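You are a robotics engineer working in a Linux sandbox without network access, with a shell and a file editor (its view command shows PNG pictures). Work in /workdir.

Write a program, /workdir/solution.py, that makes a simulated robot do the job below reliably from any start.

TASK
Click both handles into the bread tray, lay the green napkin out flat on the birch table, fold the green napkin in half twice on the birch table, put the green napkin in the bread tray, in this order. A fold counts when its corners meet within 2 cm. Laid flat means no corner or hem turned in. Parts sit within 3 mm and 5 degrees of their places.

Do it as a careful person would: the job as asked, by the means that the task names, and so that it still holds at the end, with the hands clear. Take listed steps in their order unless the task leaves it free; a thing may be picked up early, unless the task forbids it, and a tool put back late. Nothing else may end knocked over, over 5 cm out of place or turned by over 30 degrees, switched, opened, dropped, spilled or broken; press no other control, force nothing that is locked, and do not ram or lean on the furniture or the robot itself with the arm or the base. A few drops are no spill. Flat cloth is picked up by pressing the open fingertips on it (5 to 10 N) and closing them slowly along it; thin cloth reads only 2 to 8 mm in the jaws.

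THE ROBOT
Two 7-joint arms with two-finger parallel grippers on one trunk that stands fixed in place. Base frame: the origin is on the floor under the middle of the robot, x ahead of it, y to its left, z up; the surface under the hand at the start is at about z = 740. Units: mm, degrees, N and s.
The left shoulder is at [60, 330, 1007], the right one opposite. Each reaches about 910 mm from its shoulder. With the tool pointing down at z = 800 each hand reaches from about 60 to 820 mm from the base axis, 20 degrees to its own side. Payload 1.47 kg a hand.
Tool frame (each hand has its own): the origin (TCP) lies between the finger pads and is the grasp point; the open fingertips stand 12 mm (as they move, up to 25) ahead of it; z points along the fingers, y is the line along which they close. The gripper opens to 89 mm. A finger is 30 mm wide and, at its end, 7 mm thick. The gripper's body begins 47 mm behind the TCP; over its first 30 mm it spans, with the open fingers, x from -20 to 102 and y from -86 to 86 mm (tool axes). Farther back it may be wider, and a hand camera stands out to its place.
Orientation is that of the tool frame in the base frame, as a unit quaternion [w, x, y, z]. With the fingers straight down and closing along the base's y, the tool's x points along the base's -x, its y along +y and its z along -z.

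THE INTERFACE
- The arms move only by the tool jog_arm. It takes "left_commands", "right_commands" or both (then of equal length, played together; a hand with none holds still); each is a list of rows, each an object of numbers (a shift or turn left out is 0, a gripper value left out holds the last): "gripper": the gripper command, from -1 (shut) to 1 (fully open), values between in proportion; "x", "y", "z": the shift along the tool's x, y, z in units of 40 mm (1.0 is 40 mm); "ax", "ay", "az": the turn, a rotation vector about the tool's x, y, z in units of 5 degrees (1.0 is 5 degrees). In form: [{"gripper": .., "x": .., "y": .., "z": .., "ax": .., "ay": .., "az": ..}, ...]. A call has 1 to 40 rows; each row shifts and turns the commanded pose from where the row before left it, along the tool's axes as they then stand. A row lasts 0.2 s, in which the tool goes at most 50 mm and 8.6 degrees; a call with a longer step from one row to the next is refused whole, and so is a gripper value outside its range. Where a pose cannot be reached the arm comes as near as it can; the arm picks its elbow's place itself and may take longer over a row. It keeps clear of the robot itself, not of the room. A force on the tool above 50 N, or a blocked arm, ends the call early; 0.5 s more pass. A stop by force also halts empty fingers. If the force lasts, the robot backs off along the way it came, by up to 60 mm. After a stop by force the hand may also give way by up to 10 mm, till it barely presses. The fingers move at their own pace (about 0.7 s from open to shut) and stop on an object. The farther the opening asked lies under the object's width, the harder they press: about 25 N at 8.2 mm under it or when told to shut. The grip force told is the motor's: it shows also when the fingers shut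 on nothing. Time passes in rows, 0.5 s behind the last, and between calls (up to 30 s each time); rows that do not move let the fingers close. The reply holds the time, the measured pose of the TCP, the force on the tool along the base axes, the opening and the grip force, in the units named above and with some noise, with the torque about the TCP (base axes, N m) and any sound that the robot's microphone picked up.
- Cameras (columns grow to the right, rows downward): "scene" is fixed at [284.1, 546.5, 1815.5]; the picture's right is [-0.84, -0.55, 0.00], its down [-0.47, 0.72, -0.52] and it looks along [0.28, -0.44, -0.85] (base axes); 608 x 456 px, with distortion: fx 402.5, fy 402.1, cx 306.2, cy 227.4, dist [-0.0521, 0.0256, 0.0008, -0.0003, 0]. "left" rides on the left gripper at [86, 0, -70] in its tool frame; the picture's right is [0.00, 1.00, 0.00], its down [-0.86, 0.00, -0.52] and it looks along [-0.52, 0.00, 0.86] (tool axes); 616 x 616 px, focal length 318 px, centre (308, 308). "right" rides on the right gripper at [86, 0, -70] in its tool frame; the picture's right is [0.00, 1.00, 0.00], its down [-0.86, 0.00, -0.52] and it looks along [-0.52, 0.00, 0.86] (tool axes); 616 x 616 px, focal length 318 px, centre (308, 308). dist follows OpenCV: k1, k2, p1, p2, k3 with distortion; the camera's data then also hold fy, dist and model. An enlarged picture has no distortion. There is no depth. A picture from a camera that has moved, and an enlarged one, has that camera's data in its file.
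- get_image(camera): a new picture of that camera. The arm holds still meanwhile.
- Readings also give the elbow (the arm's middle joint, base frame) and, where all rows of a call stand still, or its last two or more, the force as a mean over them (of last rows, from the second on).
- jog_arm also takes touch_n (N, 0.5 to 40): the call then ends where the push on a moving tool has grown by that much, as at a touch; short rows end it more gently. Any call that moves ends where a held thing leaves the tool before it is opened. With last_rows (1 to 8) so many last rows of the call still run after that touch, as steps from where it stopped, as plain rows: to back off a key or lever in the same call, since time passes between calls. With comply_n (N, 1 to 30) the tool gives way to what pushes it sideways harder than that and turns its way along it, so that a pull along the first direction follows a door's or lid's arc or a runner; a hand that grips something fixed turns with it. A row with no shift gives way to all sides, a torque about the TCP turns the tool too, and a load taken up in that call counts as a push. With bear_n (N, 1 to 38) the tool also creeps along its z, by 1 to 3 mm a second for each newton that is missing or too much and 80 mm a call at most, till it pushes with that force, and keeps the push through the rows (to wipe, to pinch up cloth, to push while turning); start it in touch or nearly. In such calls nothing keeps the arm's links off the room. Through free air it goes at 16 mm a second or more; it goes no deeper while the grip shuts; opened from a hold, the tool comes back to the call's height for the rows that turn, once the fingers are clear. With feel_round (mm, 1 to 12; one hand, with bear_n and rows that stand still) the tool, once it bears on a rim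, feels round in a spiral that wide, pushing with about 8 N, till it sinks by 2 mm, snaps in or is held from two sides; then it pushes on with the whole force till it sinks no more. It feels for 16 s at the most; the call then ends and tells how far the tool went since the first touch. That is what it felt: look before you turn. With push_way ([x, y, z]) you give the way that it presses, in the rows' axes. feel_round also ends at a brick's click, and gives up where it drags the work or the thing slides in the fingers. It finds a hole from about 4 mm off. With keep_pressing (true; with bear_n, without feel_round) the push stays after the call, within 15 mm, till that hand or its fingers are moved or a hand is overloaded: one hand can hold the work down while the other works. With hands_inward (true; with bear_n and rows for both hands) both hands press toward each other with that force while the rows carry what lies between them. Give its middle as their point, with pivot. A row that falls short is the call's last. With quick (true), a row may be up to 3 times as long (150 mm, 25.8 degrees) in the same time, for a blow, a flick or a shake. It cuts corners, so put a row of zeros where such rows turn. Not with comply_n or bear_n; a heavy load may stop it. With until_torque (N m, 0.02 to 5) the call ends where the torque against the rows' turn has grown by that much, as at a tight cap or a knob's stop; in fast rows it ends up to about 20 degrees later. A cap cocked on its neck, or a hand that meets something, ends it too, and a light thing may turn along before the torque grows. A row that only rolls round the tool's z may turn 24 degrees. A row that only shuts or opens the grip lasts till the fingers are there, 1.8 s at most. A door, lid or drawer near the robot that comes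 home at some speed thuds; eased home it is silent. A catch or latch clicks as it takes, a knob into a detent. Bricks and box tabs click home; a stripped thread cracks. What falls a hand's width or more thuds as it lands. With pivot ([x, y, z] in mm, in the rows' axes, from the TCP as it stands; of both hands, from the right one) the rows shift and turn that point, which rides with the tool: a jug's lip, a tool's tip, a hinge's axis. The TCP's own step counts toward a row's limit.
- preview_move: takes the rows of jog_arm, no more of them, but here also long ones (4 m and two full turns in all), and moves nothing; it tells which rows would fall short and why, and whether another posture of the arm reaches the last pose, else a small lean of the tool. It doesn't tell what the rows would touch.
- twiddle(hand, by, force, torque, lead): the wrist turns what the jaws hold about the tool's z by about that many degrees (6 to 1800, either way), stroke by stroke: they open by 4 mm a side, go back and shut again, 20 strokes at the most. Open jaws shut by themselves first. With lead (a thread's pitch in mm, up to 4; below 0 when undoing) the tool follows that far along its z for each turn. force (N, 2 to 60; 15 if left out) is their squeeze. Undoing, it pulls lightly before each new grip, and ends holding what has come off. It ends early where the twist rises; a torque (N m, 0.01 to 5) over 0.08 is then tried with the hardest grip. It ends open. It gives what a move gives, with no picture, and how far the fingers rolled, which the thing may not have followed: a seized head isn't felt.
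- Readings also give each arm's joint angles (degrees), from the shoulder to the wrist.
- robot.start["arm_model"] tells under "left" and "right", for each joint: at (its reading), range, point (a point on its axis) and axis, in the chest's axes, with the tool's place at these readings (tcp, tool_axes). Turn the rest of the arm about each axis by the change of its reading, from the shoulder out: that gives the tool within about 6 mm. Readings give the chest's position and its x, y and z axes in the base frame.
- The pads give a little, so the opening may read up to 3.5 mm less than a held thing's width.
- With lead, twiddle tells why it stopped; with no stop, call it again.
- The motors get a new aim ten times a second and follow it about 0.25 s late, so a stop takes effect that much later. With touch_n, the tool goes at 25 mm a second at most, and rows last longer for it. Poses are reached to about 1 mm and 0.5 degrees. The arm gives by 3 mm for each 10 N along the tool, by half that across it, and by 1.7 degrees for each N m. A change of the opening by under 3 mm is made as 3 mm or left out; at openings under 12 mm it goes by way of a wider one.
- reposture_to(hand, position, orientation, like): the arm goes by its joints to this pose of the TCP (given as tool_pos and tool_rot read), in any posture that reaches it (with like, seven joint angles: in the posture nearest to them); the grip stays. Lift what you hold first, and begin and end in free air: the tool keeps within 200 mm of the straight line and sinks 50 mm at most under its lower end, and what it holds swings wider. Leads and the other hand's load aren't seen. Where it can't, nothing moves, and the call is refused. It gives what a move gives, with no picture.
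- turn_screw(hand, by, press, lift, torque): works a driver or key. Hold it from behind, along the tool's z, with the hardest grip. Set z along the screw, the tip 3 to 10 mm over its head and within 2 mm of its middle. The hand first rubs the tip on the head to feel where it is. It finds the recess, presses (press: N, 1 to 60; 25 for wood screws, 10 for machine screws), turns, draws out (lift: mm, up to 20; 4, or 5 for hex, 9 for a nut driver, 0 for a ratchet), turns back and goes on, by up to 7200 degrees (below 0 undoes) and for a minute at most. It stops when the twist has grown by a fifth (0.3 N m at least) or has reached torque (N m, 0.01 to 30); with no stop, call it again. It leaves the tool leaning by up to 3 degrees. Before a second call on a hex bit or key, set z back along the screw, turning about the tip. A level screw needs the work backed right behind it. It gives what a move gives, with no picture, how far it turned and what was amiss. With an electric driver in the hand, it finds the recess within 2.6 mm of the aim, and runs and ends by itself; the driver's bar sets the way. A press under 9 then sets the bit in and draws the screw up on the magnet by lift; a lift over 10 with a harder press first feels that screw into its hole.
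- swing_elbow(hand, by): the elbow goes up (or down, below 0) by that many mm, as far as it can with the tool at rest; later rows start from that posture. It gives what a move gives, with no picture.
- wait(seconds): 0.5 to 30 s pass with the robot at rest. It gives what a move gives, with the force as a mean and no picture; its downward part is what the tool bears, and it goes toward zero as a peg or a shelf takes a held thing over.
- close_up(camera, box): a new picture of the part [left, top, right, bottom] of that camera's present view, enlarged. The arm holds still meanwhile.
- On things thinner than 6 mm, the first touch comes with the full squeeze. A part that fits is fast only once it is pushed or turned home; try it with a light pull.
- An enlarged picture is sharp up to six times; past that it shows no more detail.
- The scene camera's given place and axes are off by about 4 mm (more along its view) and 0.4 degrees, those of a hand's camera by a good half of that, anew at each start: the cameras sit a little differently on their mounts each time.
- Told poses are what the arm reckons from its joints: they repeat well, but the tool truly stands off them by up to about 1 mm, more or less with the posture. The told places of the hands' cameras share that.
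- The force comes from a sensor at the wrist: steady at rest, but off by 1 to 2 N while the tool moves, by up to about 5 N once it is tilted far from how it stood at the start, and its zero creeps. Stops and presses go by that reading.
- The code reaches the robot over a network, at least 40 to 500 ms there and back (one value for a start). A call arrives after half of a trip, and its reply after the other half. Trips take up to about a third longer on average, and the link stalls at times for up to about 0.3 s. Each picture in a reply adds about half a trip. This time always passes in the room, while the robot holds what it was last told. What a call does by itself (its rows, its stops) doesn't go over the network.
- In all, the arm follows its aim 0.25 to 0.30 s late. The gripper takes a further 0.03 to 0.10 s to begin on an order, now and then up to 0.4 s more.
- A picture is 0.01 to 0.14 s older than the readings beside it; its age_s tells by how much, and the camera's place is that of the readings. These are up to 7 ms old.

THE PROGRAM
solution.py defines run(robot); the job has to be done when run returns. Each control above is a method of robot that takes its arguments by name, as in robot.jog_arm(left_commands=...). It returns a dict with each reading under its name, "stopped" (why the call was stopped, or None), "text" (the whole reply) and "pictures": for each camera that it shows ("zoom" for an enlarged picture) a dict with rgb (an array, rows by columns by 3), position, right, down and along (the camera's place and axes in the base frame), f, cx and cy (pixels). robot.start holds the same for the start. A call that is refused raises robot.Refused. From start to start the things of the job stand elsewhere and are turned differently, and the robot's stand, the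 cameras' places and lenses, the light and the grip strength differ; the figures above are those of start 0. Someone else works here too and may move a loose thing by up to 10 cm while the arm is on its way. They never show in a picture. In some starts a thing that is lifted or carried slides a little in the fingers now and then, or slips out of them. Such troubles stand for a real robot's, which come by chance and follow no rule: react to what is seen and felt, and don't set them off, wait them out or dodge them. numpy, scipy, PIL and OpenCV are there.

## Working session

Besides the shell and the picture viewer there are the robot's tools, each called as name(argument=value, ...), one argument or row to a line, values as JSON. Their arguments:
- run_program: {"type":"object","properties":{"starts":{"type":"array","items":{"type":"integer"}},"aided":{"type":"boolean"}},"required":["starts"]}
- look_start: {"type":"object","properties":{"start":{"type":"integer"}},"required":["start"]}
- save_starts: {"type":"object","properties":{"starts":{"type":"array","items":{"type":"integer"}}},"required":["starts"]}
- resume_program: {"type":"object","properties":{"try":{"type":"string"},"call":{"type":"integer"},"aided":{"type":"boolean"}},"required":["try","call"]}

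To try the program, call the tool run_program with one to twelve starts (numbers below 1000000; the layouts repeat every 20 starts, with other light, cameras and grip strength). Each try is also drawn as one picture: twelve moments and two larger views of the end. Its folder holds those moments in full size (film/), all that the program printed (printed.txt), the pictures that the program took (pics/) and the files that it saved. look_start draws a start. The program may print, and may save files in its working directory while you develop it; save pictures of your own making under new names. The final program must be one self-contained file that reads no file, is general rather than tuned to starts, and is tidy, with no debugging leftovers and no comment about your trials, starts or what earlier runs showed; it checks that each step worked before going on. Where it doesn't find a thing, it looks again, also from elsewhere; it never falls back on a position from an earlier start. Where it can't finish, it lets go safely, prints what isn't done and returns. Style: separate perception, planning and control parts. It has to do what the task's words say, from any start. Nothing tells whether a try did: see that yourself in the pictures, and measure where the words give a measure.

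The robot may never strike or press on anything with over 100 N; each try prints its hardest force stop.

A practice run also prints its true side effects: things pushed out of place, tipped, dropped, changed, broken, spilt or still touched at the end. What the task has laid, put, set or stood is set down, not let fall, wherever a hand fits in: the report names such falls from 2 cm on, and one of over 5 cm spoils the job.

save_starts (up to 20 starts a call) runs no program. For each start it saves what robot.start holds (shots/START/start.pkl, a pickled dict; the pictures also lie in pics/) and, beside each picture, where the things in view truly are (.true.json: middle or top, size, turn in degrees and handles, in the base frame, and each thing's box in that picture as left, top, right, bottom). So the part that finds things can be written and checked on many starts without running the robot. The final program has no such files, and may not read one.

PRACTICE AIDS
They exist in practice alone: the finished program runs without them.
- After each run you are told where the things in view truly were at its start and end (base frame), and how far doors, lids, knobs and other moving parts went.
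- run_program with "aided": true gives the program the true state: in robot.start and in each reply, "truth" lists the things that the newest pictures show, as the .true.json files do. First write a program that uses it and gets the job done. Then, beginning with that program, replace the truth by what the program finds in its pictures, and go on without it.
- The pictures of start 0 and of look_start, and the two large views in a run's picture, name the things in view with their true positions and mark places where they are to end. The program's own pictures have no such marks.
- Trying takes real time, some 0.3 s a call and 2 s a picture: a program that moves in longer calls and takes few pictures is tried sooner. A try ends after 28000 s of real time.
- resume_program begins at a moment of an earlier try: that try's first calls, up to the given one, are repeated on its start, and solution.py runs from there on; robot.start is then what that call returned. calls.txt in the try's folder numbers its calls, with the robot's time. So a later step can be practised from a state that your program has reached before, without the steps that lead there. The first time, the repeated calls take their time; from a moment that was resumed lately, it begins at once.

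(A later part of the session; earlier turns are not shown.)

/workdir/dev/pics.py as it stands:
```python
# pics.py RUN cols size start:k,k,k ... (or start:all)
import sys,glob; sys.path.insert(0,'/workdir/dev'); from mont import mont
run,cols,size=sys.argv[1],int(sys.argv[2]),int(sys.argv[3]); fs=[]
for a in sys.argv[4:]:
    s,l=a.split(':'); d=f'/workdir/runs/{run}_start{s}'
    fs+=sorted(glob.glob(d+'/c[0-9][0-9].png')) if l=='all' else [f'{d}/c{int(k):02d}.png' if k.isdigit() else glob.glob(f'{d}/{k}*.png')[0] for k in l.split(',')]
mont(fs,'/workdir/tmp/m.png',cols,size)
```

```bash
cd /workdir; python3 dev/brief.py 040 | sed 's/did fetch_standing True t=[0-9]* //g; s/held \[[^]]*\] tip \[[^]]*\] miss [0-9.]* //g; s/socket \[[^]]*\] //g'; python3 dev/folds.py 040; grep -h -B2 "force" runs/040_*/log.txt | cut -c1-330
```

```text
0: did fetch_standing FLIP t=17 did insert FLIP t=37 did fetch_standing FLIP t=51 did insert FLIP t=70 c1=.22 SHAKE Pl2.0 c2=.39 Pr2.0 c3=.53 Pl3.1 c4=.89 relay 1.0 4 1 Pl1.6r2.0 c5=1.00 iron [1, 2] c6=1.01 relay -1.0 -3 1 Pl1.6r2.0 c7=1.01 relay 1.0 -2 1 Pl2.0r2.0 c8=1.00 relay -1.0 0 -1 Pl2.0r2.0 c9=1.01 relay 1.0 0 1 Pl2.0r2.0 c10=1.02 flat t=434 Pl2.0r2.0 c11=.52 fold 1 True t=482 Pl10.1r3.1 c12=.27 fold 2 True t=531 15 put_away Pr3.1 c13=.25 put False t=565 21
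1: did fetch_standing FLIP t=17 did insert FLIP t=37 did fetch_standing FLIP t=51 did insert FLIP t=71 c1=.23 c2=.24 SHAKE Pl4.4 c3=.27 Pr2.1 c4=.32 Pl2.1 c5=.89 relay 1.0 -5 1 Pl2.1r2.1 c6=.98 relay 1.0 0 1 Pl1.6r2.1 c7=1.00 iron [2] c8=1.01 relay -1.0 2 1 Pl2.1r2.1 c9=.98 relay -1.0 90 -1 Pl2.1r2.1 c10=1.00 iron [0, 3] c11=1.02 relay -1.0 0 1 Pl2.1r2.1 c12=1.01 iron [0] c13=1.01 flat t=460 Pl2.1r2.1 c14=.51 fold 1 True t=504 Pl2.1r3.7 c15=.26 fold 2 True t=544 64 put_away Pr2.1 c16=.27 put False t=577 98
3: did fetch_standing FLIP t=18 did insert FLIP t=36 did fetch_standing FLIP t=50 did insert FLIP t=69 c1=.23 c2=.23 SHAKE Pl2.5 c3=.30 Pr1.9 c4=.38 Pl1.9 c5=.98 relay 1.0 0 1 STOP:13 (left hand): the force on the tool passed its lim Pl1.9r1.9 c6=.95 relay -1.0 0 -1 Pl1.9r1.9 c7=.92 relay 1.0 0 1 Pl1.9r1.9 c8=.95 relay 1.0 2 1 Pl6.8r1.9 c9=.94 relay -1.0 -3 -1 Pl1.9r3.1 c10=.94 relay 1.0 0 1 Pl1.9r1.9 c11=.94 relay -1.0 0 -1 Pl1.9r3.1 c12=.93 relay 1.0 0 1 Pl1.9r1.9 c13=.95 relay -1.0 0 -1 Pl1.9r3.1 c14=.94 relay -1.0 91 -1 Pl4.3r1.9 c15=.98 relay -1.0 0 -1 Pl8.7r1.9 c16=.98 relay -1.0 89 -1 Pl1.9r1.9 c17=.98 iron [0, 1] c18=1.00 flat t=764 Pl2.5r1.9 c19=.50 fold 1 True t=806 Pl9.9r3.1 c20=.26 fold 2 False t=849 117
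5: did fetch_standing FLIP t=15 did insert FLIP t=34 did fetch_standing t=39 did fetch_standing FLIP t=53 did insert FLIP t=71 c1=.26 c2=.26 SHAKE Pl2.8 c3=.26 Pr1.8 c4=.41 Pl2.1 c5=.92 relay 1.0 1 1 Pl1.8r1.8 c6=.95 relay -1.0 1 -1 Pl2.1r2.4 c7=.93 relay 1.0 -7 1 STOP:8 (left hand): the force on the tool passed its limi Pl1.8r2.1 c8=.97 relay 1.0 2 1 Pl1.8r2.1 c9=.91 relay -1.0 94 -1 Pl2.1r2.1 c10=.97 relay -1.0 86 -1 Pl1.8r1.8 c11=.92 relay -1.0 93 -1 Pl2.1r1.8 c12=.98 relay -1.0 2 -1 Pl2.1r2.1 c13=.98 relay 1.0 0 1 Pl2.1r2.1 c14=.99 iron [1] c15=.99 relay 1.0 0 -1 Pl2.1r2.1 c16=.99 relay -1.0 5 -1 Pl2.1r1.8 c17=.98 iron [0, 2, 3] STOP:2 (right hand): the held thing left the tool; the co c18=.99 relay 1.0 96 -1 Pl1.8r2.1 c19=.99 relay -1.0 0 -1 Pl2.1r2.1 c20=.97 relay -1.0 98 -1 Pl2.1r2.1 c21=.98 iron [1, 3] STOP:12 (left hand): the arm was blocked (arm near the ro c22=.99 relay -1.0 -1 1 Pl2.1r2.1 c23=.99 iron [0, 2]
6: did fetch_standing t=9 did fetch_standing FLIP t=25 did insert FLIP t=46 did fetch_standing FLIP t=60 did insert FLIP t=80 c1=.22 SHAKE Pl1.9 c2=.33 Pr1.6 c3=.52 Pl1.9 c4=.92 relay 1.0 -5 1 Pl1.6r1.9 c5=.96 relay 1.0 0 1 Pl1.9r2.5 c6=.96 relay -1.0 91 -1 Pl1.9r1.9 c7=.98 relay -1.0 88 -1 Pl1.9r1.6 c8=.99 iron [0, 2] c9=1.00 flat t=406 Pl1.9r1.9 c10=.50 fold 1 True t=449 Pl3.1r3.7 c11=.26 fold 2 True t=499 11 put_away Pr3.1 c12=.21 put False t=534 51
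10: did fetch_standing FLIP t=19 did insert FLIP t=57 did fetch_standing FLIP t=71 did insert FLIP t=91 c1=.26 c2=.27 SHAKE Pl1.9 c3=.40 Pr1.9 c4=.44 Pl1.9 c5=.97 relay 1.0 0 1 Pl1.9r1.9 c6=.99 iron [1, 3] c7=1.00 relay 1.0 0 -1 Pl1.9r1.9 c8=1.00 relay -1.0 88 -1 Pl1.9r1.9 c9=1.01 iron [1] c10=1.01 relay -1.0 -1 1 Pl1.7r1.9 c11=1.00 relay 1.0 -4 1 Pl1.7r1.9 c12=1.01 flat t=496 Pl1.9r1.9 c13=.50 fold 1 True t=543 Pl2.9r3.6 c14=.26 fold 2 True t=587 12 put_away Pr3.1 c15=.27 put True t=621 30
13: did fetch_standing FLIP t=18 did insert FLIP t=38 did fetch_standing FLIP t=53 did insert FLIP t=73 c1=.27 c2=.27 SHAKE Pl1.9 c3=.43 Pr1.9 c4=.48 Pl1.9 c5=.99 relay -1.0 91 -1 Pl1.9r1.9 c6=1.00 iron [1, 3] c7=1.00 relay 1.0 90 -1 Pl1.9r1.9 c8=1.01 iron [0, 3] c9=1.03 flat t=317 Pl2.4r1.6 c10=.52 fold 1 True t=366 Pl3.2r1.9 c11=.26 fold 2 False t=412 74
15: did fetch_standing FLIP t=16 did insert FLIP t=34 did fetch_standing FLIP t=47 did insert FLIP t=65 c1=.23 c2=.23 SHAKE Pl2.4 c3=.39 Pr2.4 c4=.46 Pl2.0 c5=.47 SHAKE Pl2.4 c6=.44 Pr1.6 c7=.47 Pl2.4 c8=.48 c9=.48 SHAKE Pl1.6 c10=.51 Pr2.4 c11=.42 Pl2.0 c12=.74 relay 1.0 85 1 Pl2.0r2.0 c13=.99 relay -1.0 2 -1 Pl2.0r2.0 c14=1.00 iron [0] c15=1.00 relay -1.0 0 1 STOP:13 (left hand): the force on the tool passed its lim Pl1.6r2.0 c16=1.01 iron [1, 3] c17=1.02 flat t=533 STOP:4 (right hand): the force on the tool passed its lim Pl2.0r2.0 c18=.50 fold 1 True t=580 Pl2.4r2.4 c19=.26 fold 2 True t=624 32 put_away Pr2.8 c20=.27 put False t=657 33
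16: did fetch_standing FLIP t=18 did insert FLIP t=36 did fetch_standing FLIP t=50 did insert FLIP t=68 c1=.21 SHAKE Pl2.1 c2=.42 Pr2.1 c3=.46 Pl2.1 c4=.40 c5=.40 SHAKE Pl2.3 c6=.40 Pr2.1 c7=.45 Pl2.1 c8=.96 relay 1.0 0 1 Pl2.3r2.1 c9=.99 relay 1.0 -5 1 STOP:10 (right hand): the force on the tool passed its li Pl2.1r2.1 c10=1.00 iron [1, 3] c11=1.01 flat t=362 Pl2.1r10.9 c12=.51 fold 1 True t=409 Pl8.8r3.6 c13=.26 fold 2 False t=459 196
17: did fetch_standing FLIP t=17 did insert FLIP t=36 did fetch_standing FLIP t=49 did insert FLIP t=69 c1=.31 SHAKE Pl2.0 c2=.42 Pr2.0 c3=.31 Pl1.6 c4=.75 relay 1.0 -21 1 Pl7.5r2.0 c5=.99 relay -1.0 1 -1 Pl1.6r1.6 c6=1.01 iron [3] c7=1.01 relay 1.0 0 -1 Pl1.6r1.6 c8=1.02 relay -1.0 87 -1 Pl2.0r2.0 c9=1.01 relay -1.0 89 -1 Pl2.0r2.0 c10=1.02 iron [0] c11=1.03 flat t=426 STOP:8 (right hand): the force on the tool passed its lim Pl2.0r1.6 c12=.52 fold 1 True t=466 Pl2.0r9.6 c13=.27 fold 2 True t=510 24 put_away Pr2.9 c14=.24 put True t=544 23
18: did fetch_standing FLIP t=16 did insert FLIP t=34 did fetch_standing FLIP t=47 did insert FLIP t=65 c1=.22 c2=.22 SHAKE Pl2.0 c3=.41 Pr8.1 c4=.47 Pl2.0 c5=.43 c6=.43 SHAKE Pl1.6 c7=.44 Pr2.0 c8=.59 Pl2.0 c9=.76 relay -1.0 1 -1 Pl2.0r2.3 c10=.75 relay 1.0 -32 1 Pl2.0r2.3 c11=1.00 iron [0, 3] c12=1.01 relay 1.0 0 -1 Pl2.0r2.0 c13=1.01 iron [2] c14=1.00 relay 1.0 90 -1 Pl2.0r1.6 c15=1.01 iron [0, 2] c16=1.03 relay -1.0 0 1 Pl2.0r3.2 c17=1.02 iron [3] c18=1.02 relay 1.0 89 -1 Pl1.6r1.6 c19=1.02 iron [1, 3] c20=1.03 relay 1.0 -1 -1 Pl2.0r1.6 c21=1.02 iron [0] c22=1.02 flat t=719 Pl1.6r2.0 c23=.52 fold 1 True t=766 Pl10.8r9.2 c24=.27 fold 2 True t=813 18 put_away Pr3.2 c25=.22 put False t=850 67
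19: did fetch_loose FLIP t=23 did insert FLIP t=41 did fetch_standing FLIP t=54 did insert FLIP t=73 c1=.26 SHAKE Pl1.9 c2=.40 Pr1.9 c3=.49 Pl1.9 c4=.70 relay 1.0 78 1 Pl3.2r9.7 c5=.96 relay -1.0 0 -1 Pl1.6r1.9 c6=1.00 flat t=262 Pl1.9r1.9 c7=.51 fold 1 True t=307 Pl2.7r11.6 c8=.25 fold 2 True t=349 17 put_away Pr2.7 c9=.23 put True t=383 35
0: c10 hems [353 348 345 352] | F1 near [2 1 0] far [-5 7 4] | F2 [-3 6 0] [2 3 14] [-2 6 13] max 15 | end [21 -1 0] [17 -2 12] [14 3 12] max 21
1: c13 hems [345 343 355 354] | F1 near [4 -40 1] far [4 -44 -4] | F2 [5 -59 -3] [0 -51 0] [-14 2 -3] max 63 | end [56 -10 4] [66 -72 -9] [64 -45 -7] max 98
3: c18 hems [349 356 351 348] | F1 near [5 2 1] far [-5 5 9]
6: c9 hems [352 350 349 353] | F1 near [4 -5 0] far [1 -2 10] | F2 [1 0 3] [1 -2 11] [-5 5 8] max 11 | end [34 13 1] [45 20 9] [48 14 11] max 51
10: c12 hems [357 349 348 352] | F1 near [5 -5 13] far [1 4 4] | F2 [2 3 0] [4 3 3] [0 3 12] max 12 | end [14 22 0] [16 19 8] [6 26 13] max 29
13: c9 hems [355 347 351 353] | F1 near [4 -10 -1] far [-1 1 3]
15: c17 hems [354 347 352 352] | F1 near [15 23 11] far [-9 15 6] | F2 [-7 17 6] [3 14 6] [-12 -12 16] max 31 | end [13 2 8] [18 0 14] [7 -30 12] max 33
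16: c11 hems [351 354 348 356] | F1 near [2 -2 5] far [-3 2 0]
17: c11 hems [351 353 355 353] | F1 near [2 -1 2] far [-10 -10 16] | F2 [-5 2 5] [-4 2 12] [-23 5 3] max 23 | end [4 5 5] [4 10 11] [-8 22 2] max 23
18: c22 hems [355 349 347 354] | F1 near [11 5 3] far [1 -5 0] | F2 [3 -7 0] [-2 3 10] [-11 1 9] max 18 | end [35 -57 -3] [35 -24 1] [33 -7 6] max 66
19: c6 hems [354 355 350 351] | F1 near [3 -13 16] far [-6 2 6] | F2 [-5 4 1] [-5 0 6] [-15 -5 7] max 17 | end [-6 20 0] [-3 17 6] [-14 32 5] max 35
    #17 t=30.4 jog_arm  | r [406.3, -519.6, 858.0, 178.4, 0.1, 0.1] F[-0.1, 0.0, 0.1] M[0.0, -0.02, 0.0] g24.6/0
    #18 t=31.7 jog_arm  | r [406.5, -519.7, 855.8, 178.4, 0.0, 0.2] F[0.0, 0.1, 0.2] M[-0.01, 0.01, 0.01] g0.0/19
    #19 t=33.6 jog_arm {'touch_n': 4} | r [407.9, -520.2, 841.3, 178.4, -0.3, -0.1] F[0.2, 0.3, 1.0] M[-0.05, 0.0, 0.02] g0.0/19 stopped in row 5 (right hand): the force on the tool changed by as much as was asked; the commanded pose now lies on the row's line, as far along as the tool got
--
    #38 t=63.8 jog_arm  | r [414.5, -261.8, 858.4, 178.6, 0.1, -0.1] F[0.2, 0.0, 0.0] M[0.0, 0.0, 0.0] g24.6/0
    #39 t=65.1 jog_arm  | r [415.2, -263.8, 854.3, 178.6, -0.0, -0.1] F[0.2, 0.2, 0.2] M[-0.05, 0.01, 0.02] g0.0/18
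    #40 t=66.9 jog_arm {'touch_n': 4} | r [415.6, -262.5, 841.2, 178.1, -0.0, -0.1] F[0.6, 0.1, 0.9] M[-0.01, 0.02, 0.02] g0.0/19 stopped in row 4 (right hand): the force on the tool changed by as much as was asked; the commanded pose now lies on the row's line, as far along as the tool got
--
> hang 0.0 480.0
    #63 t=128.4 jog_arm  | l [459.9, 246.3, 1144.1, 90.0, 0.2, 0.2] F[0.1, -0.1, 0.3] M[-0.02, 0.01, 0.03] g2.0/23 | r [460.8, -87.2, 1140.7, 270.0, -0.4, -0.6] F[0.0, 0.4, -0.3] M[0.0, -0.01, -0.02] g2.0/21
    #64 t=131.1 jog_arm {'touch_n': 2.0} | l [460.5, 283.5, 1144.3, 90.2, 0.1, 0.1] F[0.0, -1.3, -0.2] M[-0.07, 0.01, 0.04] g2.0/23 | r [460.7, -124.6, 1142.4, 269.9, -0.3, -0.2] F[0.1, 1.6, 0.1] M[0.03, 0.01, -0.03] g2.0/21 stopped in row 10 (right hand): the force on the tool changed by as much as was asked; the commanded pose
--
> hang 0.0 350.0
    #79 t=166.0 jog_arm  | l [459.3, 228.7, 1139.9, 270.3, -0.3, -0.0] F[0.0, -0.5, -0.1] M[-0.01, 0.0, -0.03] g3.1/25 | r [460.5, -68.9, 1144.4, 270.0, -0.1, 0.2] F[0.1, 0.4, -0.1] M[0.04, 0.0, -0.02] g2.0/21
    #80 t=167.3 jog_arm {'touch_n': 2.0} | l [459.2, 231.5, 1140.8, 270.2, -0.3, -0.2] F[-0.3, -1.4, -0.4] M[-0.05, -0.04, -0.03] g3.5/24 | r [460.0, -71.9, 1144.3, 270.0, -0.1, 0.4] F[0.2, 1.5, 0.5] M[0.06, 0.01, -0.01] g2.0/22 stopped in row 3 (right hand): the force on the tool changed by as much as was asked; the commanded p
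--
> hang -2.7 324.0
    #144 t=315.4 jog_arm  | l [461.6, 229.1, 1143.0, 90.2, -0.2, 0.1] F[0.0, 0.0, 0.0] M[-0.02, -0.02, 0.0] g2.0/25 | r [458.7, -69.7, 1145.0, 269.7, 0.3, -0.0] F[0.6, 0.3, 0.0] M[-0.03, 0.07, 0.0] g2.0/22
    #145 t=316.7 jog_arm {'touch_n': 2.0} | l [461.1, 233.4, 1144.5, 90.1, 0.0, -0.2] F[0.1, -1.5, -0.2] M[-0.03, 0.01, 0.01] g2.0/24 | r [458.5, -73.0, 1145.9, 269.8, 0.4, 0.2] F[0.4, 2.0, 0.3] M[-0.04, 0.05, 0.01] g2.0/21 stopped in row 3 (left hand): the force on the tool changed by as much as was asked; the commanded pose no
--
    #17 t=30.1 jog_arm  | r [369.9, -453.2, 857.8, 181.0, -0.3, -0.0] F[0.0, -0.1, 0.1] M[0.01, 0.01, 0.01] g24.4/0
    #18 t=31.5 jog_arm  | r [368.1, -454.4, 855.4, 181.0, 0.2, 0.0] F[-0.2, -0.1, 0.1] M[0.02, -0.03, 0.01] g0.0/21
    #19 t=33.4 jog_arm {'touch_n': 4} | r [369.9, -454.1, 841.4, 181.0, 0.2, 0.0] F[-0.4, -0.3, 0.8] M[0.05, -0.03, 0.0] g0.0/21 stopped in row 5 (right hand): the force on the tool changed by as much as was asked; the commanded pose now lies on the row's line, as far along as the tool got
--
    #38 t=64.0 jog_arm  | r [361.7, -196.7, 857.9, 181.8, -0.1, 0.3] F[-0.3, -0.2, -0.4] M[0.02, -0.03, 0.0] g23.9/0
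    #39 t=65.3 jog_arm  | r [362.9, -197.5, 855.6, 181.7, 0.0, -0.5] F[0.0, -0.2, -0.2] M[0.02, 0.0, 0.0] g0.0/22
    #40 t=67.3 jog_arm {'touch_n': 4} | r [363.5, -197.8, 841.3, 181.1, -0.0, 0.2] F[-0.5, 0.0, 0.9] M[0.0, -0.03, 0.0] g0.0/22 stopped in row 5 (right hand): the force on the tool changed by as much as was asked; the commanded pose now lies on the row's line, as far along as the tool got
--
> hang 0.0 480.0
    #65 t=124.9 jog_arm  | l [459.9, 210.9, 1144.4, 270.0, 0.2, 0.0] F[-0.3, 0.0, -0.4] M[-0.01, -0.04, -0.03] g3.9/26 | r [458.8, -49.1, 1140.3, 270.3, -0.2, -0.8] F[0.0, -0.3, -0.3] M[0.06, 0.0, -0.02] g2.1/27
    #66 t=128.4 jog_arm {'touch_n': 2.0} | l [459.9, 267.3, 1144.4, 270.0, 0.1, -0.1] F[-0.2, -1.3, -0.3] M[-0.09, -0.04, -0.02] g3.9/26 | r [459.6, -105.1, 1142.1, 270.3, -0.2, -0.0] F[0.1, 1.5, -0.3] M[0.03, 0.01, -0.01] g2.1/27 stopped in row 14 (right hand): the force on the tool changed by as much as was asked; the commande
--
> hang 0.0 350.0
    #80 t=158.1 jog_arm  | l [460.1, 222.4, 1141.2, 269.8, -0.3, 0.0] F[-0.3, 0.0, -0.1] M[0.0, -0.04, -0.01] g2.1/21 | r [461.3, -60.2, 1144.5, 270.2, -0.1, -0.2] F[-0.1, 0.1, 0.0] M[-0.02, -0.02, 0.01] g2.1/27
    #81 t=159.6 jog_arm {'touch_n': 2.0} | l [460.0, 231.1, 1142.1, 269.8, -0.3, 0.0] F[-0.5, -1.0, 0.1] M[-0.05, -0.06, -0.01] g2.1/21 | r [460.3, -71.0, 1145.3, 270.0, -0.1, -0.1] F[-0.2, 1.2, 0.0] M[0.02, -0.04, 0.01] g2.1/27 stopped in row 4 (right hand): the force on the tool changed by as much as was asked; the commanded p
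--
    #13 t=25.9 jog_arm  | r [434.1, -493.0, 840.2, 183.4, -0.1, -1.7] F[0.1, -0.1, -0.6] M[-0.01, 0.0, 0.0] g7.2/28
    #14 t=27.1 jog_arm  | r [434.0, -493.0, 840.0, 183.4, 0.0, -1.3] F[0.1, -0.1, -0.4] M[0.01, 0.03, 0.0] g7.2/29
    #15 t=29.0 jog_arm {'touch_n': 4} | r [433.0, -492.8, 828.0, 183.4, 0.0, -1.3] F[-0.4, 0.0, -0.3] M[0.0, -0.04, 0.0] g7.2/28 stopped in row 6 (right hand): the force on the tool changed by as much as was asked; the commanded pose now lies on the row's line, as far along as the tool got
--
    #20 t=35.0 jog_arm  | r [434.3, -492.5, 839.2, 184.4, 0.0, -0.5] F[-0.1, -0.0, -0.6] M[-0.03, -0.04, 0.0] g7.2/28
    #21 t=36.1 jog_arm  | r [433.8, -493.3, 839.7, 183.8, 0.0, -0.3] F[-0.2, -0.1, -0.5] M[0.0, -0.02, 0.0] g7.2/28
    #22 t=38.1 jog_arm {'touch_n': 4} | r [433.9, -493.5, 828.0, 183.8, 0.0, -0.3] F[-0.3, -0.2, -0.8] M[0.03, -0.04, 0.0] g7.2/28 stopped in row 6 (right hand): the force on the tool changed by as much as was asked; the commanded pose now lies on the row's line, as far along as the tool got
--
    #31 t=50.2 jog_arm  | r [432.7, -493.8, 857.8, 184.5, 0.2, -0.1] F[0.0, -0.4, 0.0] M[0.05, 0.0, 0.0] g24.0/0
    #32 t=51.5 jog_arm  | r [433.0, -493.3, 855.4, 184.4, -0.2, 0.2] F[-0.0, -0.0, -0.2] M[0.01, 0.0, 0.0] g0.0/21
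    #33 t=53.5 jog_arm {'touch_n': 4} | r [433.2, -493.2, 841.8, 184.4, 0.2, 0.0] F[-0.3, -0.1, 1.4] M[0.02, -0.03, 0.0] g0.0/21 stopped in row 5 (right hand): the force on the tool changed by as much as was asked; the commanded pose now lies on the row's line, as far along as the tool got
--
    #52 t=84.3 jog_arm  | r [414.9, -237.0, 858.1, 184.6, -0.1, 0.1] F[0.0, -0.1, 0.0] M[0.0, -0.01, 0.0] g24.5/0
    #53 t=85.6 jog_arm  | r [413.9, -237.1, 855.6, 184.6, -0.2, 0.1] F[0.0, -0.2, 0.2] M[0.02, -0.03, 0.0] g0.0/21
    #54 t=87.5 jog_arm {'touch_n': 4} | r [413.7, -236.8, 841.7, 185.0, 0.2, -0.2] F[-0.1, -0.2, 0.8] M[0.03, 0.0, 0.0] g0.0/21 stopped in row 5 (right hand): the force on the tool changed by as much as was asked; the commanded pose now lies on the row's line, as far along as the tool got
< truncated lines 76-254 >
... M[0.01, 0.04, 0.01] g0.0/21
    #40 t=65.6 jog_arm {'touch_n': 4} | r [407.9, -348.3, 841.6, 183.8, -0.1, -0.0] F[0.0, 0.1, 1.0] M[-0.01, 0.02, 0.01] g0.0/21 stopped in row 5 (right hand): the force on the tool changed by as much as was asked; the commanded pose now lies on the row's line, as far along as the tool got
--
> hang 0.0 480.0
    #67 t=129.9 jog_arm  | l [460.2, 198.6, 1145.1, 270.2, 0.1, 0.1] F[0.0, 0.1, 0.5] M[-0.04, -0.01, -0.03] g2.5/28 | r [460.3, -36.7, 1139.9, 270.2, -0.4, -0.4] F[0.2, 0.1, -0.2] M[-0.01, 0.03, -0.02] g1.9/26
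    #68 t=133.1 jog_arm {'touch_n': 2.0} | l [460.4, 251.4, 1145.1, 270.2, 0.2, 0.0] F[-0.1, -1.3, 0.0] M[-0.05, -0.02, -0.01] g2.5/28 | r [460.6, -89.2, 1142.5, 270.2, -0.4, -0.2] F[0.2, 0.8, 0.1] M[0.1, 0.04, -0.02] g1.9/26 stopped in row 13 (left hand): the force on the tool changed by as much as was asked; the commanded pose
--
> hang 0.0 350.0
    #82 t=161.6 jog_arm  | l [460.3, 238.1, 1141.4, 269.5, -0.2, 0.0] F[-0.1, 0.1, 0.1] M[-0.01, -0.02, -0.01] g1.9/18 | r [461.7, -79.6, 1144.7, 269.8, -0.3, 0.0] F[0.1, 0.2, 0.3] M[-0.03, 0.0, -0.01] g1.9/26
    #83 t=163.2 jog_arm {'touch_n': 2.0} | l [460.0, 248.7, 1143.6, 270.0, -0.2, 0.0] F[-0.2, -1.5, 0.2] M[-0.03, -0.04, -0.01] g1.9/18 | r [460.9, -90.9, 1144.5, 269.8, -0.3, 0.2] F[-0.2, 1.4, -0.2] M[0.06, -0.04, -0.01] g1.9/26 stopped in row 4 (left hand): the force on the tool changed by as much as was asked; the commanded p
--
    #92 t=182.5 jog_arm  | l [292.0, 250.5, 812.2, 85.4, 1.0, -0.0] F[-0.3, 0.2, 0.0] M[-0.04, -0.05, 0.02] g39.7/0 | r [289.5, -72.2, 812.9, 269.2, 0.6, -0.4] F[0.1, 0.1, 0.2] M[-0.02, 0.02, 0.01] g40.0/0
    #93 t=184.9 jog_arm  | l [292.4, 249.0, 768.9, 85.4, 1.0, -0.1] F[-0.1, 0.3, 0.3] M[-0.04, -0.02, 0.01] g39.7/0 | r [289.1, -72.7, 768.4, 269.7, 1.2, 0.1] F[0.1, 0.3, 0.4] M[-0.05, 0.02, 0.0] g40.0/0
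    #94 t=188.1 jog_arm {'bear_n': 15.0} | l [305.8, 247.9, 765.6, 85.1, 2.2, -0.0] F[-1.2, 0.3, 4.1] M[0.0, -0.05, 0.01] g8.1/0 | r [302.5, -71.1, 766.1, 269.7, 2.3, -0.0] F[-0.6, -0.1, 2.7] M[-0.02, 0.01, 0.0] g8.7/0 stops so far: 1, the hardest at 50 N stopped in row 13 (left hand): the force on the tool passed its limit at 5
--
> hang 0.1 324.0
    #256 t=547.0 jog_arm  | l [462.1, 234.8, 1141.1, 90.2, -0.8, -0.2] F[-0.4, 0.1, 0.1] M[-0.03, -0.07, 0.03] g1.9/25 | r [460.9, -73.6, 1139.5, 269.7, -0.6, -0.3] F[0.4, 0.1, 0.0] M[-0.02, 0.08, -0.01] g3.1/21 stops so far: 1, the hardest at 50 N
    #257 t=548.4 jog_arm {'touch_n': 2.0} | l [460.4, 239.2, 1144.6, 90.2, 0.3, 0.2] F[-0.1, -1.4, 0.3] M[-0.04, -0.03, 0.04] g1.9/25 | r [461.0, -78.3, 1143.3, 270.2, -0.2, -0.0] F[0.1, 1.4, 0.2] M[0.01, 0.03, -0.01] g3.1/21 stops so far: 1, the hardest at 50 N stopped in row 3 (left hand): the force on the tool changed by as m
--
> hang 91.1 324.0
    #278 t=607.4 jog_arm  | l [458.5, 231.3, 1137.5, 90.3, -0.5, 0.2] F[-0.1, -0.5, 0.2] M[0.06, -0.04, -0.01] g4.0/7 | r [459.2, -70.9, 1142.1, 269.8, -0.2, 0.3] F[0.3, 0.0, 0.2] M[-0.01, 0.05, -0.02] g1.9/25 stops so far: 1, the hardest at 50 N
    #279 t=608.9 jog_arm {'touch_n': 2.0} | l [460.4, 238.2, 1143.2, 90.0, -0.2, 0.1] F[-0.1, -1.7, 0.5] M[-0.03, -0.02, 0.0] g4.0/8 | r [459.2, -76.6, 1144.4, 269.8, -0.2, 0.0] F[0.3, 1.5, -0.1] M[0.04, 0.05, -0.02] g1.9/25 stops so far: 1, the hardest at 50 N stopped in row 3 (right hand): the force on the tool changed by as m
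--
    #17 t=27.3 jog_arm  | r [380.2, -575.4, 858.2, 182.1, 0.2, 0.2] F[0.1, 0.0, -0.1] M[0.0, 0.02, -0.01] g24.1/0
    #18 t=28.5 jog_arm  | r [379.4, -575.4, 855.1, 182.1, -0.3, -0.3] F[-0.0, -0.2, 0.3] M[0.04, 0.01, 0.0] g0.0/21
    #19 t=30.3 jog_arm {'touch_n': 4} | r [379.3, -576.5, 841.5, 182.1, 0.2, 0.2] F[0.1, -0.4, 0.8] M[0.06, 0.04, 0.01] g0.0/22 stopped in row 5 (right hand): the force on the tool changed by as much as was asked; the commanded pose now lies on the row's line, as far along as the tool got
--
    #42 t=65.2 jog_arm  | r [368.6, -319.8, 858.1, 183.6, -0.1, -0.0] F[0.4, -0.3, -0.1] M[0.04, 0.05, 0.0] g24.1/0
    #43 t=66.5 jog_arm  | r [367.6, -319.4, 854.7, 183.6, -0.2, -0.0] F[0.4, -0.2, 0.2] M[0.03, 0.04, 0.0] g0.0/22
    #44 t=68.2 jog_arm {'touch_n': 4} | r [367.3, -319.3, 841.5, 183.1, 0.3, -0.1] F[0.2, -0.4, 0.7] M[0.08, 0.03, 0.0] g0.0/22 stopped in row 5 (right hand): the force on the tool changed by as much as was asked; the commanded pose now lies on the row's line, as far along as the tool got
--
> hang 0.0 480.0
    #70 t=124.5 jog_arm  | l [459.2, 233.9, 1145.3, 269.6, -0.2, 0.1] F[0.3, -0.1, -0.1] M[0.01, 0.04, -0.04] g2.4/28 | r [461.0, -73.5, 1141.4, 89.7, -0.6, -0.2] F[-0.1, -0.1, 0.3] M[0.03, -0.02, 0.03] g1.8/18
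    #71 t=127.1 jog_arm {'touch_n': 2.0} | l [459.5, 272.0, 1145.1, 270.0, 0.3, 0.0] F[0.3, -1.2, -0.3] M[0.01, 0.04, -0.02] g2.4/28 | r [461.5, -111.1, 1142.0, 89.8, -0.4, -0.1] F[0.0, 0.9, 0.3] M[0.04, 0.01, 0.01] g1.8/18 stopped in row 10 (left hand): the force on the tool changed by as much as was asked; the commanded pose n
--
> hang 0.0 350.0
    #86 t=161.3 jog_arm  | l [458.3, 225.2, 1139.2, 270.2, -0.1, -0.1] F[0.4, -0.5, -0.3] M[0.07, 0.05, -0.03] g2.1/22 | r [459.4, -61.7, 1144.8, 90.2, 0.1, 0.1] F[-0.1, 0.0, 0.3] M[0.0, -0.02, 0.0] g1.8/18
    #87 t=162.7 jog_arm {'touch_n': 2.0} | l [460.0, 233.1, 1141.4, 270.2, -0.1, -0.1] F[0.4, -1.9, -0.1] M[0.06, 0.06, -0.02] g2.1/22 | r [459.5, -71.7, 1144.6, 90.2, 0.1, 0.1] F[0.1, 1.4, 0.1] M[0.05, 0.02, 0.01] g1.8/18 stopped in row 4 (left hand): the force on the tool changed by as much as was asked; the commanded pose now
--
> hang 1.7 324.0
    #103 t=205.5 jog_arm  | l [459.5, 221.2, 1143.7, 90.0, 0.2, -0.3] F[0.4, -0.3, -0.5] M[0.06, 0.06, -0.02] g1.8/28 | r [460.4, -60.6, 1140.9, 270.2, -0.2, -0.2] F[0.0, -0.3, 0.0] M[0.05, 0.0, -0.01] g1.8/18
    #104 t=207.0 jog_arm {'touch_n': 2.0} | l [460.2, 230.8, 1144.6, 89.8, -0.2, 0.1] F[0.3, -1.7, -0.4] M[0.06, 0.05, -0.01] g1.8/28 | r [459.5, -69.0, 1142.3, 270.2, 0.0, -0.2] F[0.3, 0.9, 0.0] M[0.07, 0.04, -0.01] g1.8/18 stopped in row 4 (left hand): the force on the tool changed by as much as was asked; the commanded pose n
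--
    #138 t=282.3 jog_arm  | l [298.7, 220.0, 813.1, 89.4, 1.0, -0.3] F[0.4, -0.4, -0.5] M[0.07, 0.06, -0.01] g39.9/0 | r [335.0, -92.7, 814.4, 299.2, 0.7, 0.8] F[0.3, -0.2, 0.1] M[0.01, 0.05, -0.01] g39.9/0
    #139 t=283.9 jog_arm  | l [299.0, 220.7, 768.0, 89.4, 1.0, 0.2] F[0.4, -0.2, -0.4] M[0.04, 0.04, 0.0] g39.9/0 | r [333.8, -94.1, 768.1, 299.7, 0.7, 0.4] F[0.2, -0.4, -0.3] M[0.05, 0.02, 0.0] g39.9/0
    #140 t=286.1 jog_arm {'bear_n': 15.0} | l [302.7, 219.8, 765.5, 89.5, 1.3, -0.0] F[0.3, -0.3, 1.7] M[0.07, 0.05, -0.01] g32.5/0 | r [335.7, -92.4, 766.1, 299.9, 1.0, 0.3] F[-0.1, -0.1, 1.5] M[0.05, -0.04, -0.01] g30.1/0 stops so far: 1, the hardest at 50 N stopped in row 8 (left hand): the force on the tool passed its limit 
--
> hang 94.8 324.0
    #183 t=382.7 jog_arm  | l [465.3, 228.2, 1139.4, 89.9, -0.8, 0.6] F[0.4, -0.2, -1.0] M[0.03, 0.05, -0.02] g2.1/25 | r [460.4, -68.7, 1143.3, 269.5, -0.0, -0.2] F[0.2, -0.4, -0.4] M[0.06, 0.03, -0.04] g2.1/16 stops so far: 1, the hardest at 50 N
    #184 t=384.0 jog_arm {'touch_n': 2.0} | l [463.2, 232.2, 1141.8, 89.5, -0.5, 0.3] F[0.2, -2.0, -0.9] M[0.05, 0.04, -0.03] g2.1/25 | r [460.4, -72.6, 1143.8, 270.0, 0.0, -0.2] F[0.3, 1.2, 0.2] M[0.07, 0.05, -0.03] g2.1/16 stops so far: 1, the hardest at 50 N stopped in row 3 (left hand): the force on the tool changed by as mu
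--
> hang 93.3 324.0
    #225 t=484.9 jog_arm  | l [461.4, 225.6, 1138.8, 89.7, -0.5, 0.3] F[0.5, -0.5, -1.0] M[0.06, 0.08, -0.04] g2.1/28 | r [462.0, -65.7, 1142.4, 269.7, -0.4, -0.2] F[0.2, -0.5, 0.3] M[0.08, 0.03, -0.04] g1.8/15 stops so far: 1, the hardest at 50 N
    #226 t=486.1 jog_arm {'touch_n': 2.0} | l [460.3, 228.3, 1140.2, 89.7, -0.4, 0.1] F[0.3, -1.8, -1.1] M[0.02, 0.05, -0.04] g2.1/28 | r [460.6, -67.6, 1142.4, 269.9, -0.3, 0.0] F[0.3, 1.3, 0.1] M[0.06, 0.04, -0.03] g1.8/16 stops so far: 1, the hardest at 50 N stopped in row 3 (right hand): the force on the tool changed by as m
--
> hang 2.1 324.0
    #246 t=531.4 jog_arm  | l [459.6, 218.5, 1139.0, 90.1, -0.3, -0.2] F[0.2, -0.7, -0.9] M[0.12, 0.05, -0.05] g2.1/25 | r [460.3, -59.1, 1138.7, 270.3, -0.4, 0.2] F[0.2, -0.2, 0.0] M[0.01, 0.04, 0.01] g2.1/28 stops so far: 1, the hardest at 50 N
    #247 t=532.5 jog_arm {'touch_n': 2.0} | l [459.4, 220.3, 1139.2, 90.1, -0.3, -0.2] F[0.5, -2.4, -0.6] M[0.11, 0.07, -0.03] g2.1/26 | r [460.7, -62.5, 1140.0, 270.4, -0.4, 0.2] F[-0.2, 1.0, 0.0] M[0.08, -0.02, 0.0] g2.1/27 stops so far: 1, the hardest at 50 N stopped in row 3 (left hand): the force on the tool changed by as m
--
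> hang 0.4 324.0
    #267 t=579.5 jog_arm  | l [459.9, 225.3, 1144.7, 89.8, 0.1, 0.2] F[0.2, -0.7, -0.5] M[0.1, 0.02, -0.04] g2.1/26 | r [459.0, -65.2, 1145.6, 270.0, 0.0, -0.2] F[-0.1, -0.3, 0.3] M[0.04, -0.01, -0.02] g2.1/26 stops so far: 1, the hardest at 50 N
    #268 t=580.8 jog_arm {'touch_n': 2.0} | l [459.0, 230.1, 1145.0, 90.3, 0.1, 0.1] F[0.5, -1.9, -0.5] M[0.11, 0.06, -0.03] g2.1/25 | r [459.4, -69.6, 1144.4, 270.0, 0.0, -0.2] F[0.0, 0.8, 0.0] M[0.04, -0.02, -0.02] g2.1/25 stops so far: 1, the hardest at 50 N stopped in row 4 (left hand): the force on the tool changed by as mu
--
> hang -0.1 324.0
    #297 t=640.5 jog_arm  | l [460.3, 214.4, 1139.1, 90.2, -0.5, 0.3] F[0.3, -0.6, -0.5] M[0.1, 0.06, -0.04] g2.1/28 | r [460.1, -56.7, 1138.1, 269.8, -0.6, 0.0] F[0.0, -0.5, 0.1] M[0.09, 0.01, 0.02] g2.1/28 stops so far: 1, the hardest at 50 N
    #298 t=641.8 jog_arm {'touch_n': 2.0} | l [460.7, 220.1, 1140.0, 90.2, -0.5, 0.3] F[0.1, -1.7, -0.5] M[0.05, 0.03, -0.05] g2.1/28 | r [460.7, -61.2, 1140.7, 269.8, -0.2, 0.0] F[0.0, 1.0, 0.2] M[0.07, 0.0, 0.01] g2.1/28 stops so far: 1, the hardest at 50 N stopped in row 3 (right hand): the force on the tool changed by as muc
--
> hang 5.5 324.0
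    #319 t=687.7 jog_arm  | l [460.0, 223.1, 1138.4, 90.2, -0.6, 0.1] F[0.3, -1.0, -0.8] M[0.14, 0.06, -0.03] g2.1/25 | r [459.0, -61.2, 1139.4, 270.1, -0.2, -0.4] F[0.0, -0.3, -0.2] M[0.04, 0.01, -0.02] g1.8/18 stops so far: 1, the hardest at 50 N
    #320 t=689.3 jog_arm {'touch_n': 2.0} | l [459.8, 234.1, 1142.0, 90.2, -0.2, -0.0] F[0.1, -1.6, -0.6] M[0.13, 0.03, -0.02] g2.1/25 | r [459.3, -72.7, 1142.3, 270.2, -0.1, -0.2] F[0.5, 0.3, 0.1] M[0.06, 0.09, -0.01] g1.8/18 stops so far: 1, the hardest at 50 N stopped in row 5 (right hand): the force on the tool changed by as
--
> hang 98.0 324.0
    #396 t=862.3 jog_arm  | l [460.4, 225.8, 1137.9, 90.0, -0.4, 0.2] F[0.2, -1.2, -1.2] M[0.19, 0.05, -0.04] g2.1/28 | r [460.8, -63.5, 1143.2, 270.0, -0.2, -0.2] F[0.2, -0.1, -0.3] M[0.01, 0.02, -0.03] g2.1/15 stops so far: 1, the hardest at 50 N
    #397 t=863.6 jog_arm {'touch_n': 2.0} | l [460.0, 231.7, 1140.6, 89.8, -0.4, 0.2] F[0.4, -2.7, -1.1] M[0.15, 0.08, -0.04] g2.1/28 | r [459.6, -70.7, 1144.0, 270.0, -0.2, 0.0] F[0.3, 1.2, 0.1] M[0.1, 0.05, -0.02] g2.1/16 stops so far: 1, the hardest at 50 N stopped in row 4 (left hand): the force on the tool changed by as muc
--
> hang -1.4 324.0
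    #432 t=937.7 jog_arm  | l [458.2, 229.8, 1144.9, 89.8, 0.3, -0.0] F[0.2, -1.1, -1.3] M[0.16, 0.04, -0.03] g2.1/26 | r [460.6, -68.5, 1144.8, 269.9, 0.2, 0.1] F[0.5, -0.5, -0.6] M[0.04, 0.05, -0.02] g2.1/27 stops so far: 2, the hardest at 50 N
    #433 t=938.9 jog_arm {'touch_n': 2.0} | l [458.2, 233.1, 1144.8, 90.4, -0.2, -0.0] F[0.1, -1.5, -1.0] M[0.15, 0.03, -0.02] g2.1/26 | r [459.8, -74.3, 1144.9, 270.2, 0.2, 0.3] F[0.4, -0.1, -0.4] M[0.08, 0.07, -0.02] g2.1/26 stops so far: 2, the hardest at 50 N stopped in row 3 (left hand): the force on the tool changed by as 
--
    #21 t=38.7 jog_arm  | r [377.0, -566.8, 858.6, 182.6, -0.1, -0.1] F[-0.4, 0.4, 0.1] M[-0.07, -0.07, -0.01] g23.9/0
    #22 t=40.1 jog_arm  | r [374.8, -566.5, 855.6, 182.6, -0.0, 0.3] F[-0.0, 0.2, 0.0] M[0.0, -0.02, -0.01] g0.0/21
    #23 t=42.0 jog_arm {'touch_n': 4} | r [374.6, -567.3, 841.5, 182.5, -0.1, -0.1] F[-0.6, 0.3, 1.2] M[-0.03, -0.05, 0.0] g0.0/22 stopped in row 5 (right hand): the force on the tool changed by as much as was asked; the commanded pose now lies on the row's line, as far along as the tool got
--
    #42 t=73.2 jog_arm  | r [362.3, -309.8, 857.7, 183.1, 0.0, -0.1] F[-0.3, 0.2, 0.0] M[-0.03, -0.05, 0.0] g23.9/0
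    #43 t=74.6 jog_arm  | r [361.3, -310.9, 855.5, 183.1, -0.0, 0.3] F[-0.2, 0.2, 0.0] M[-0.04, -0.02, 0.0] g0.0/21
    #44 t=76.6 jog_arm {'touch_n': 4} | r [361.7, -309.8, 841.3, 183.1, -0.1, -0.2] F[-0.3, 0.2, 1.1] M[-0.04, 0.01, 0.01] g0.0/22 stopped in row 5 (right hand): the force on the tool changed by as much as was asked; the commanded pose now lies on the row's line, as far along as the tool got
--
> hang 0.0 480.0
    #67 t=140.6 jog_arm  | l [461.7, 256.8, 1145.4, 90.2, -0.4, 0.1] F[-0.3, -0.2, 0.2] M[0.0, -0.04, 0.02] g1.9/28 | r [458.7, -97.1, 1139.4, 270.0, -0.2, -0.2] F[-0.2, -0.3, 0.0] M[0.06, -0.03, -0.03] g1.6/28
    #68 t=143.6 jog_arm {'touch_n': 2.0} | l [460.1, 302.7, 1145.7, 90.2, 0.2, 0.0] F[-0.3, -1.4, 0.4] M[-0.05, -0.03, 0.0] g1.9/28 | r [459.2, -141.2, 1142.3, 269.8, -0.2, -0.2] F[-0.3, 1.4, -0.1] M[0.05, -0.05, -0.02] g1.6/28 stopped in row 11 (right hand): the force on the tool changed by as much as was asked; the commanded p
--
> hang 0.0 350.0
    #82 t=172.7 jog_arm  | l [460.0, 227.7, 1140.4, 270.4, -0.6, 0.1] F[0.0, -0.1, 0.5] M[-0.04, 0.0, -0.02] g1.9/22 | r [460.1, -69.1, 1145.2, 270.2, -0.0, 0.2] F[-0.6, 0.1, -0.3] M[0.03, -0.09, -0.03] g1.6/28
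    #83 t=174.4 jog_arm {'touch_n': 2.0} | l [459.7, 240.6, 1142.7, 270.2, -0.5, -0.2] F[-0.4, -1.6, 0.3] M[-0.03, -0.05, -0.02] g1.9/21 | r [459.9, -82.2, 1145.5, 269.8, 0.0, 0.3] F[-0.6, 1.4, 0.1] M[0.07, -0.09, -0.01] g1.6/29 stopped in row 5 (right hand): the force on the tool changed by as much as was asked; the commanded p
--
> hang -5.3 324.0
    #97 t=205.6 jog_arm  | l [461.0, 221.8, 1142.7, 89.8, -0.2, 0.1] F[-0.2, -0.4, 0.5] M[0.05, -0.04, 0.01] g1.6/21 | r [460.6, -62.0, 1143.9, 270.2, -0.1, -0.4] F[-0.6, -0.1, 0.1] M[0.02, -0.1, 0.0] g1.9/25
    #98 t=207.1 jog_arm {'touch_n': 2.0} | l [460.6, 227.7, 1144.0, 89.8, -0.2, 0.0] F[-0.2, -2.1, 0.5] M[0.01, -0.03, 0.02] g1.6/21 | r [460.0, -67.3, 1143.9, 270.2, -0.1, -0.4] F[-0.6, 1.7, -0.3] M[0.07, -0.1, 0.02] g1.9/25 stopped in row 4 (right hand): the force on the tool changed by as much as was asked; the commanded pose
--
> hang 0.5 324.0
    #117 t=247.1 jog_arm  | l [460.8, 230.3, 1142.7, 89.8, -0.0, -0.2] F[-0.4, -0.3, 0.4] M[0.05, -0.07, -0.02] g1.9/26 | r [460.1, -71.2, 1142.8, 269.9, -0.2, -0.1] F[-0.4, -0.3, -0.2] M[0.06, -0.07, 0.0] g1.9/18
    #118 t=248.6 jog_arm {'touch_n': 2.0} | l [459.4, 235.3, 1144.1, 89.8, -0.0, -0.2] F[-0.1, -1.4, 0.8] M[0.02, -0.01, -0.02] g1.9/26 | r [460.4, -75.8, 1144.4, 269.9, -0.2, 0.0] F[-0.4, 0.9, -0.1] M[0.07, -0.06, 0.0] g1.9/18 stopped in row 3 (right hand): the force on the tool changed by as much as was asked; the commanded po
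```

```bash
cd /workdir && python3 dev/pics.py 040 6 330 0:12,13 6:11,12 10:14,15 17:13,14 18:24,25 19:8,9 1:14,15 3:20 13:11 16:13 15:18; grep -h "passed its limit" runs/040_*/log.txt | sed 's/.*stopped in/stopped in/' | cut -c1-200
```

```text
stopped in row 13 (left hand): the force on the tool passed its limit at 54 N (the readings are from after the stop); the commanded pose is now the measured one
stopped in row 4 (right hand): the force on the tool passed its limit at 60 N (the readings are from after the stop); the commanded pose is now the measured one
stopped in row 10 (right hand): the force on the tool passed its limit at 50 N (the readings are from after the stop); the commanded pose is now the measured one
stopped in row 8 (right hand): the force on the tool passed its limit at 50 N (the readings are from after the stop); the commanded pose is now the measured one
stopped in row 13 (left hand): the force on the tool passed its limit at 50 N (the readings are from after the stop); the commanded pose is now the measured one
stopped in row 8 (left hand): the force on the tool passed its limit at 50 N (the readings are from after the stop); the commanded pose is now the measured one
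```

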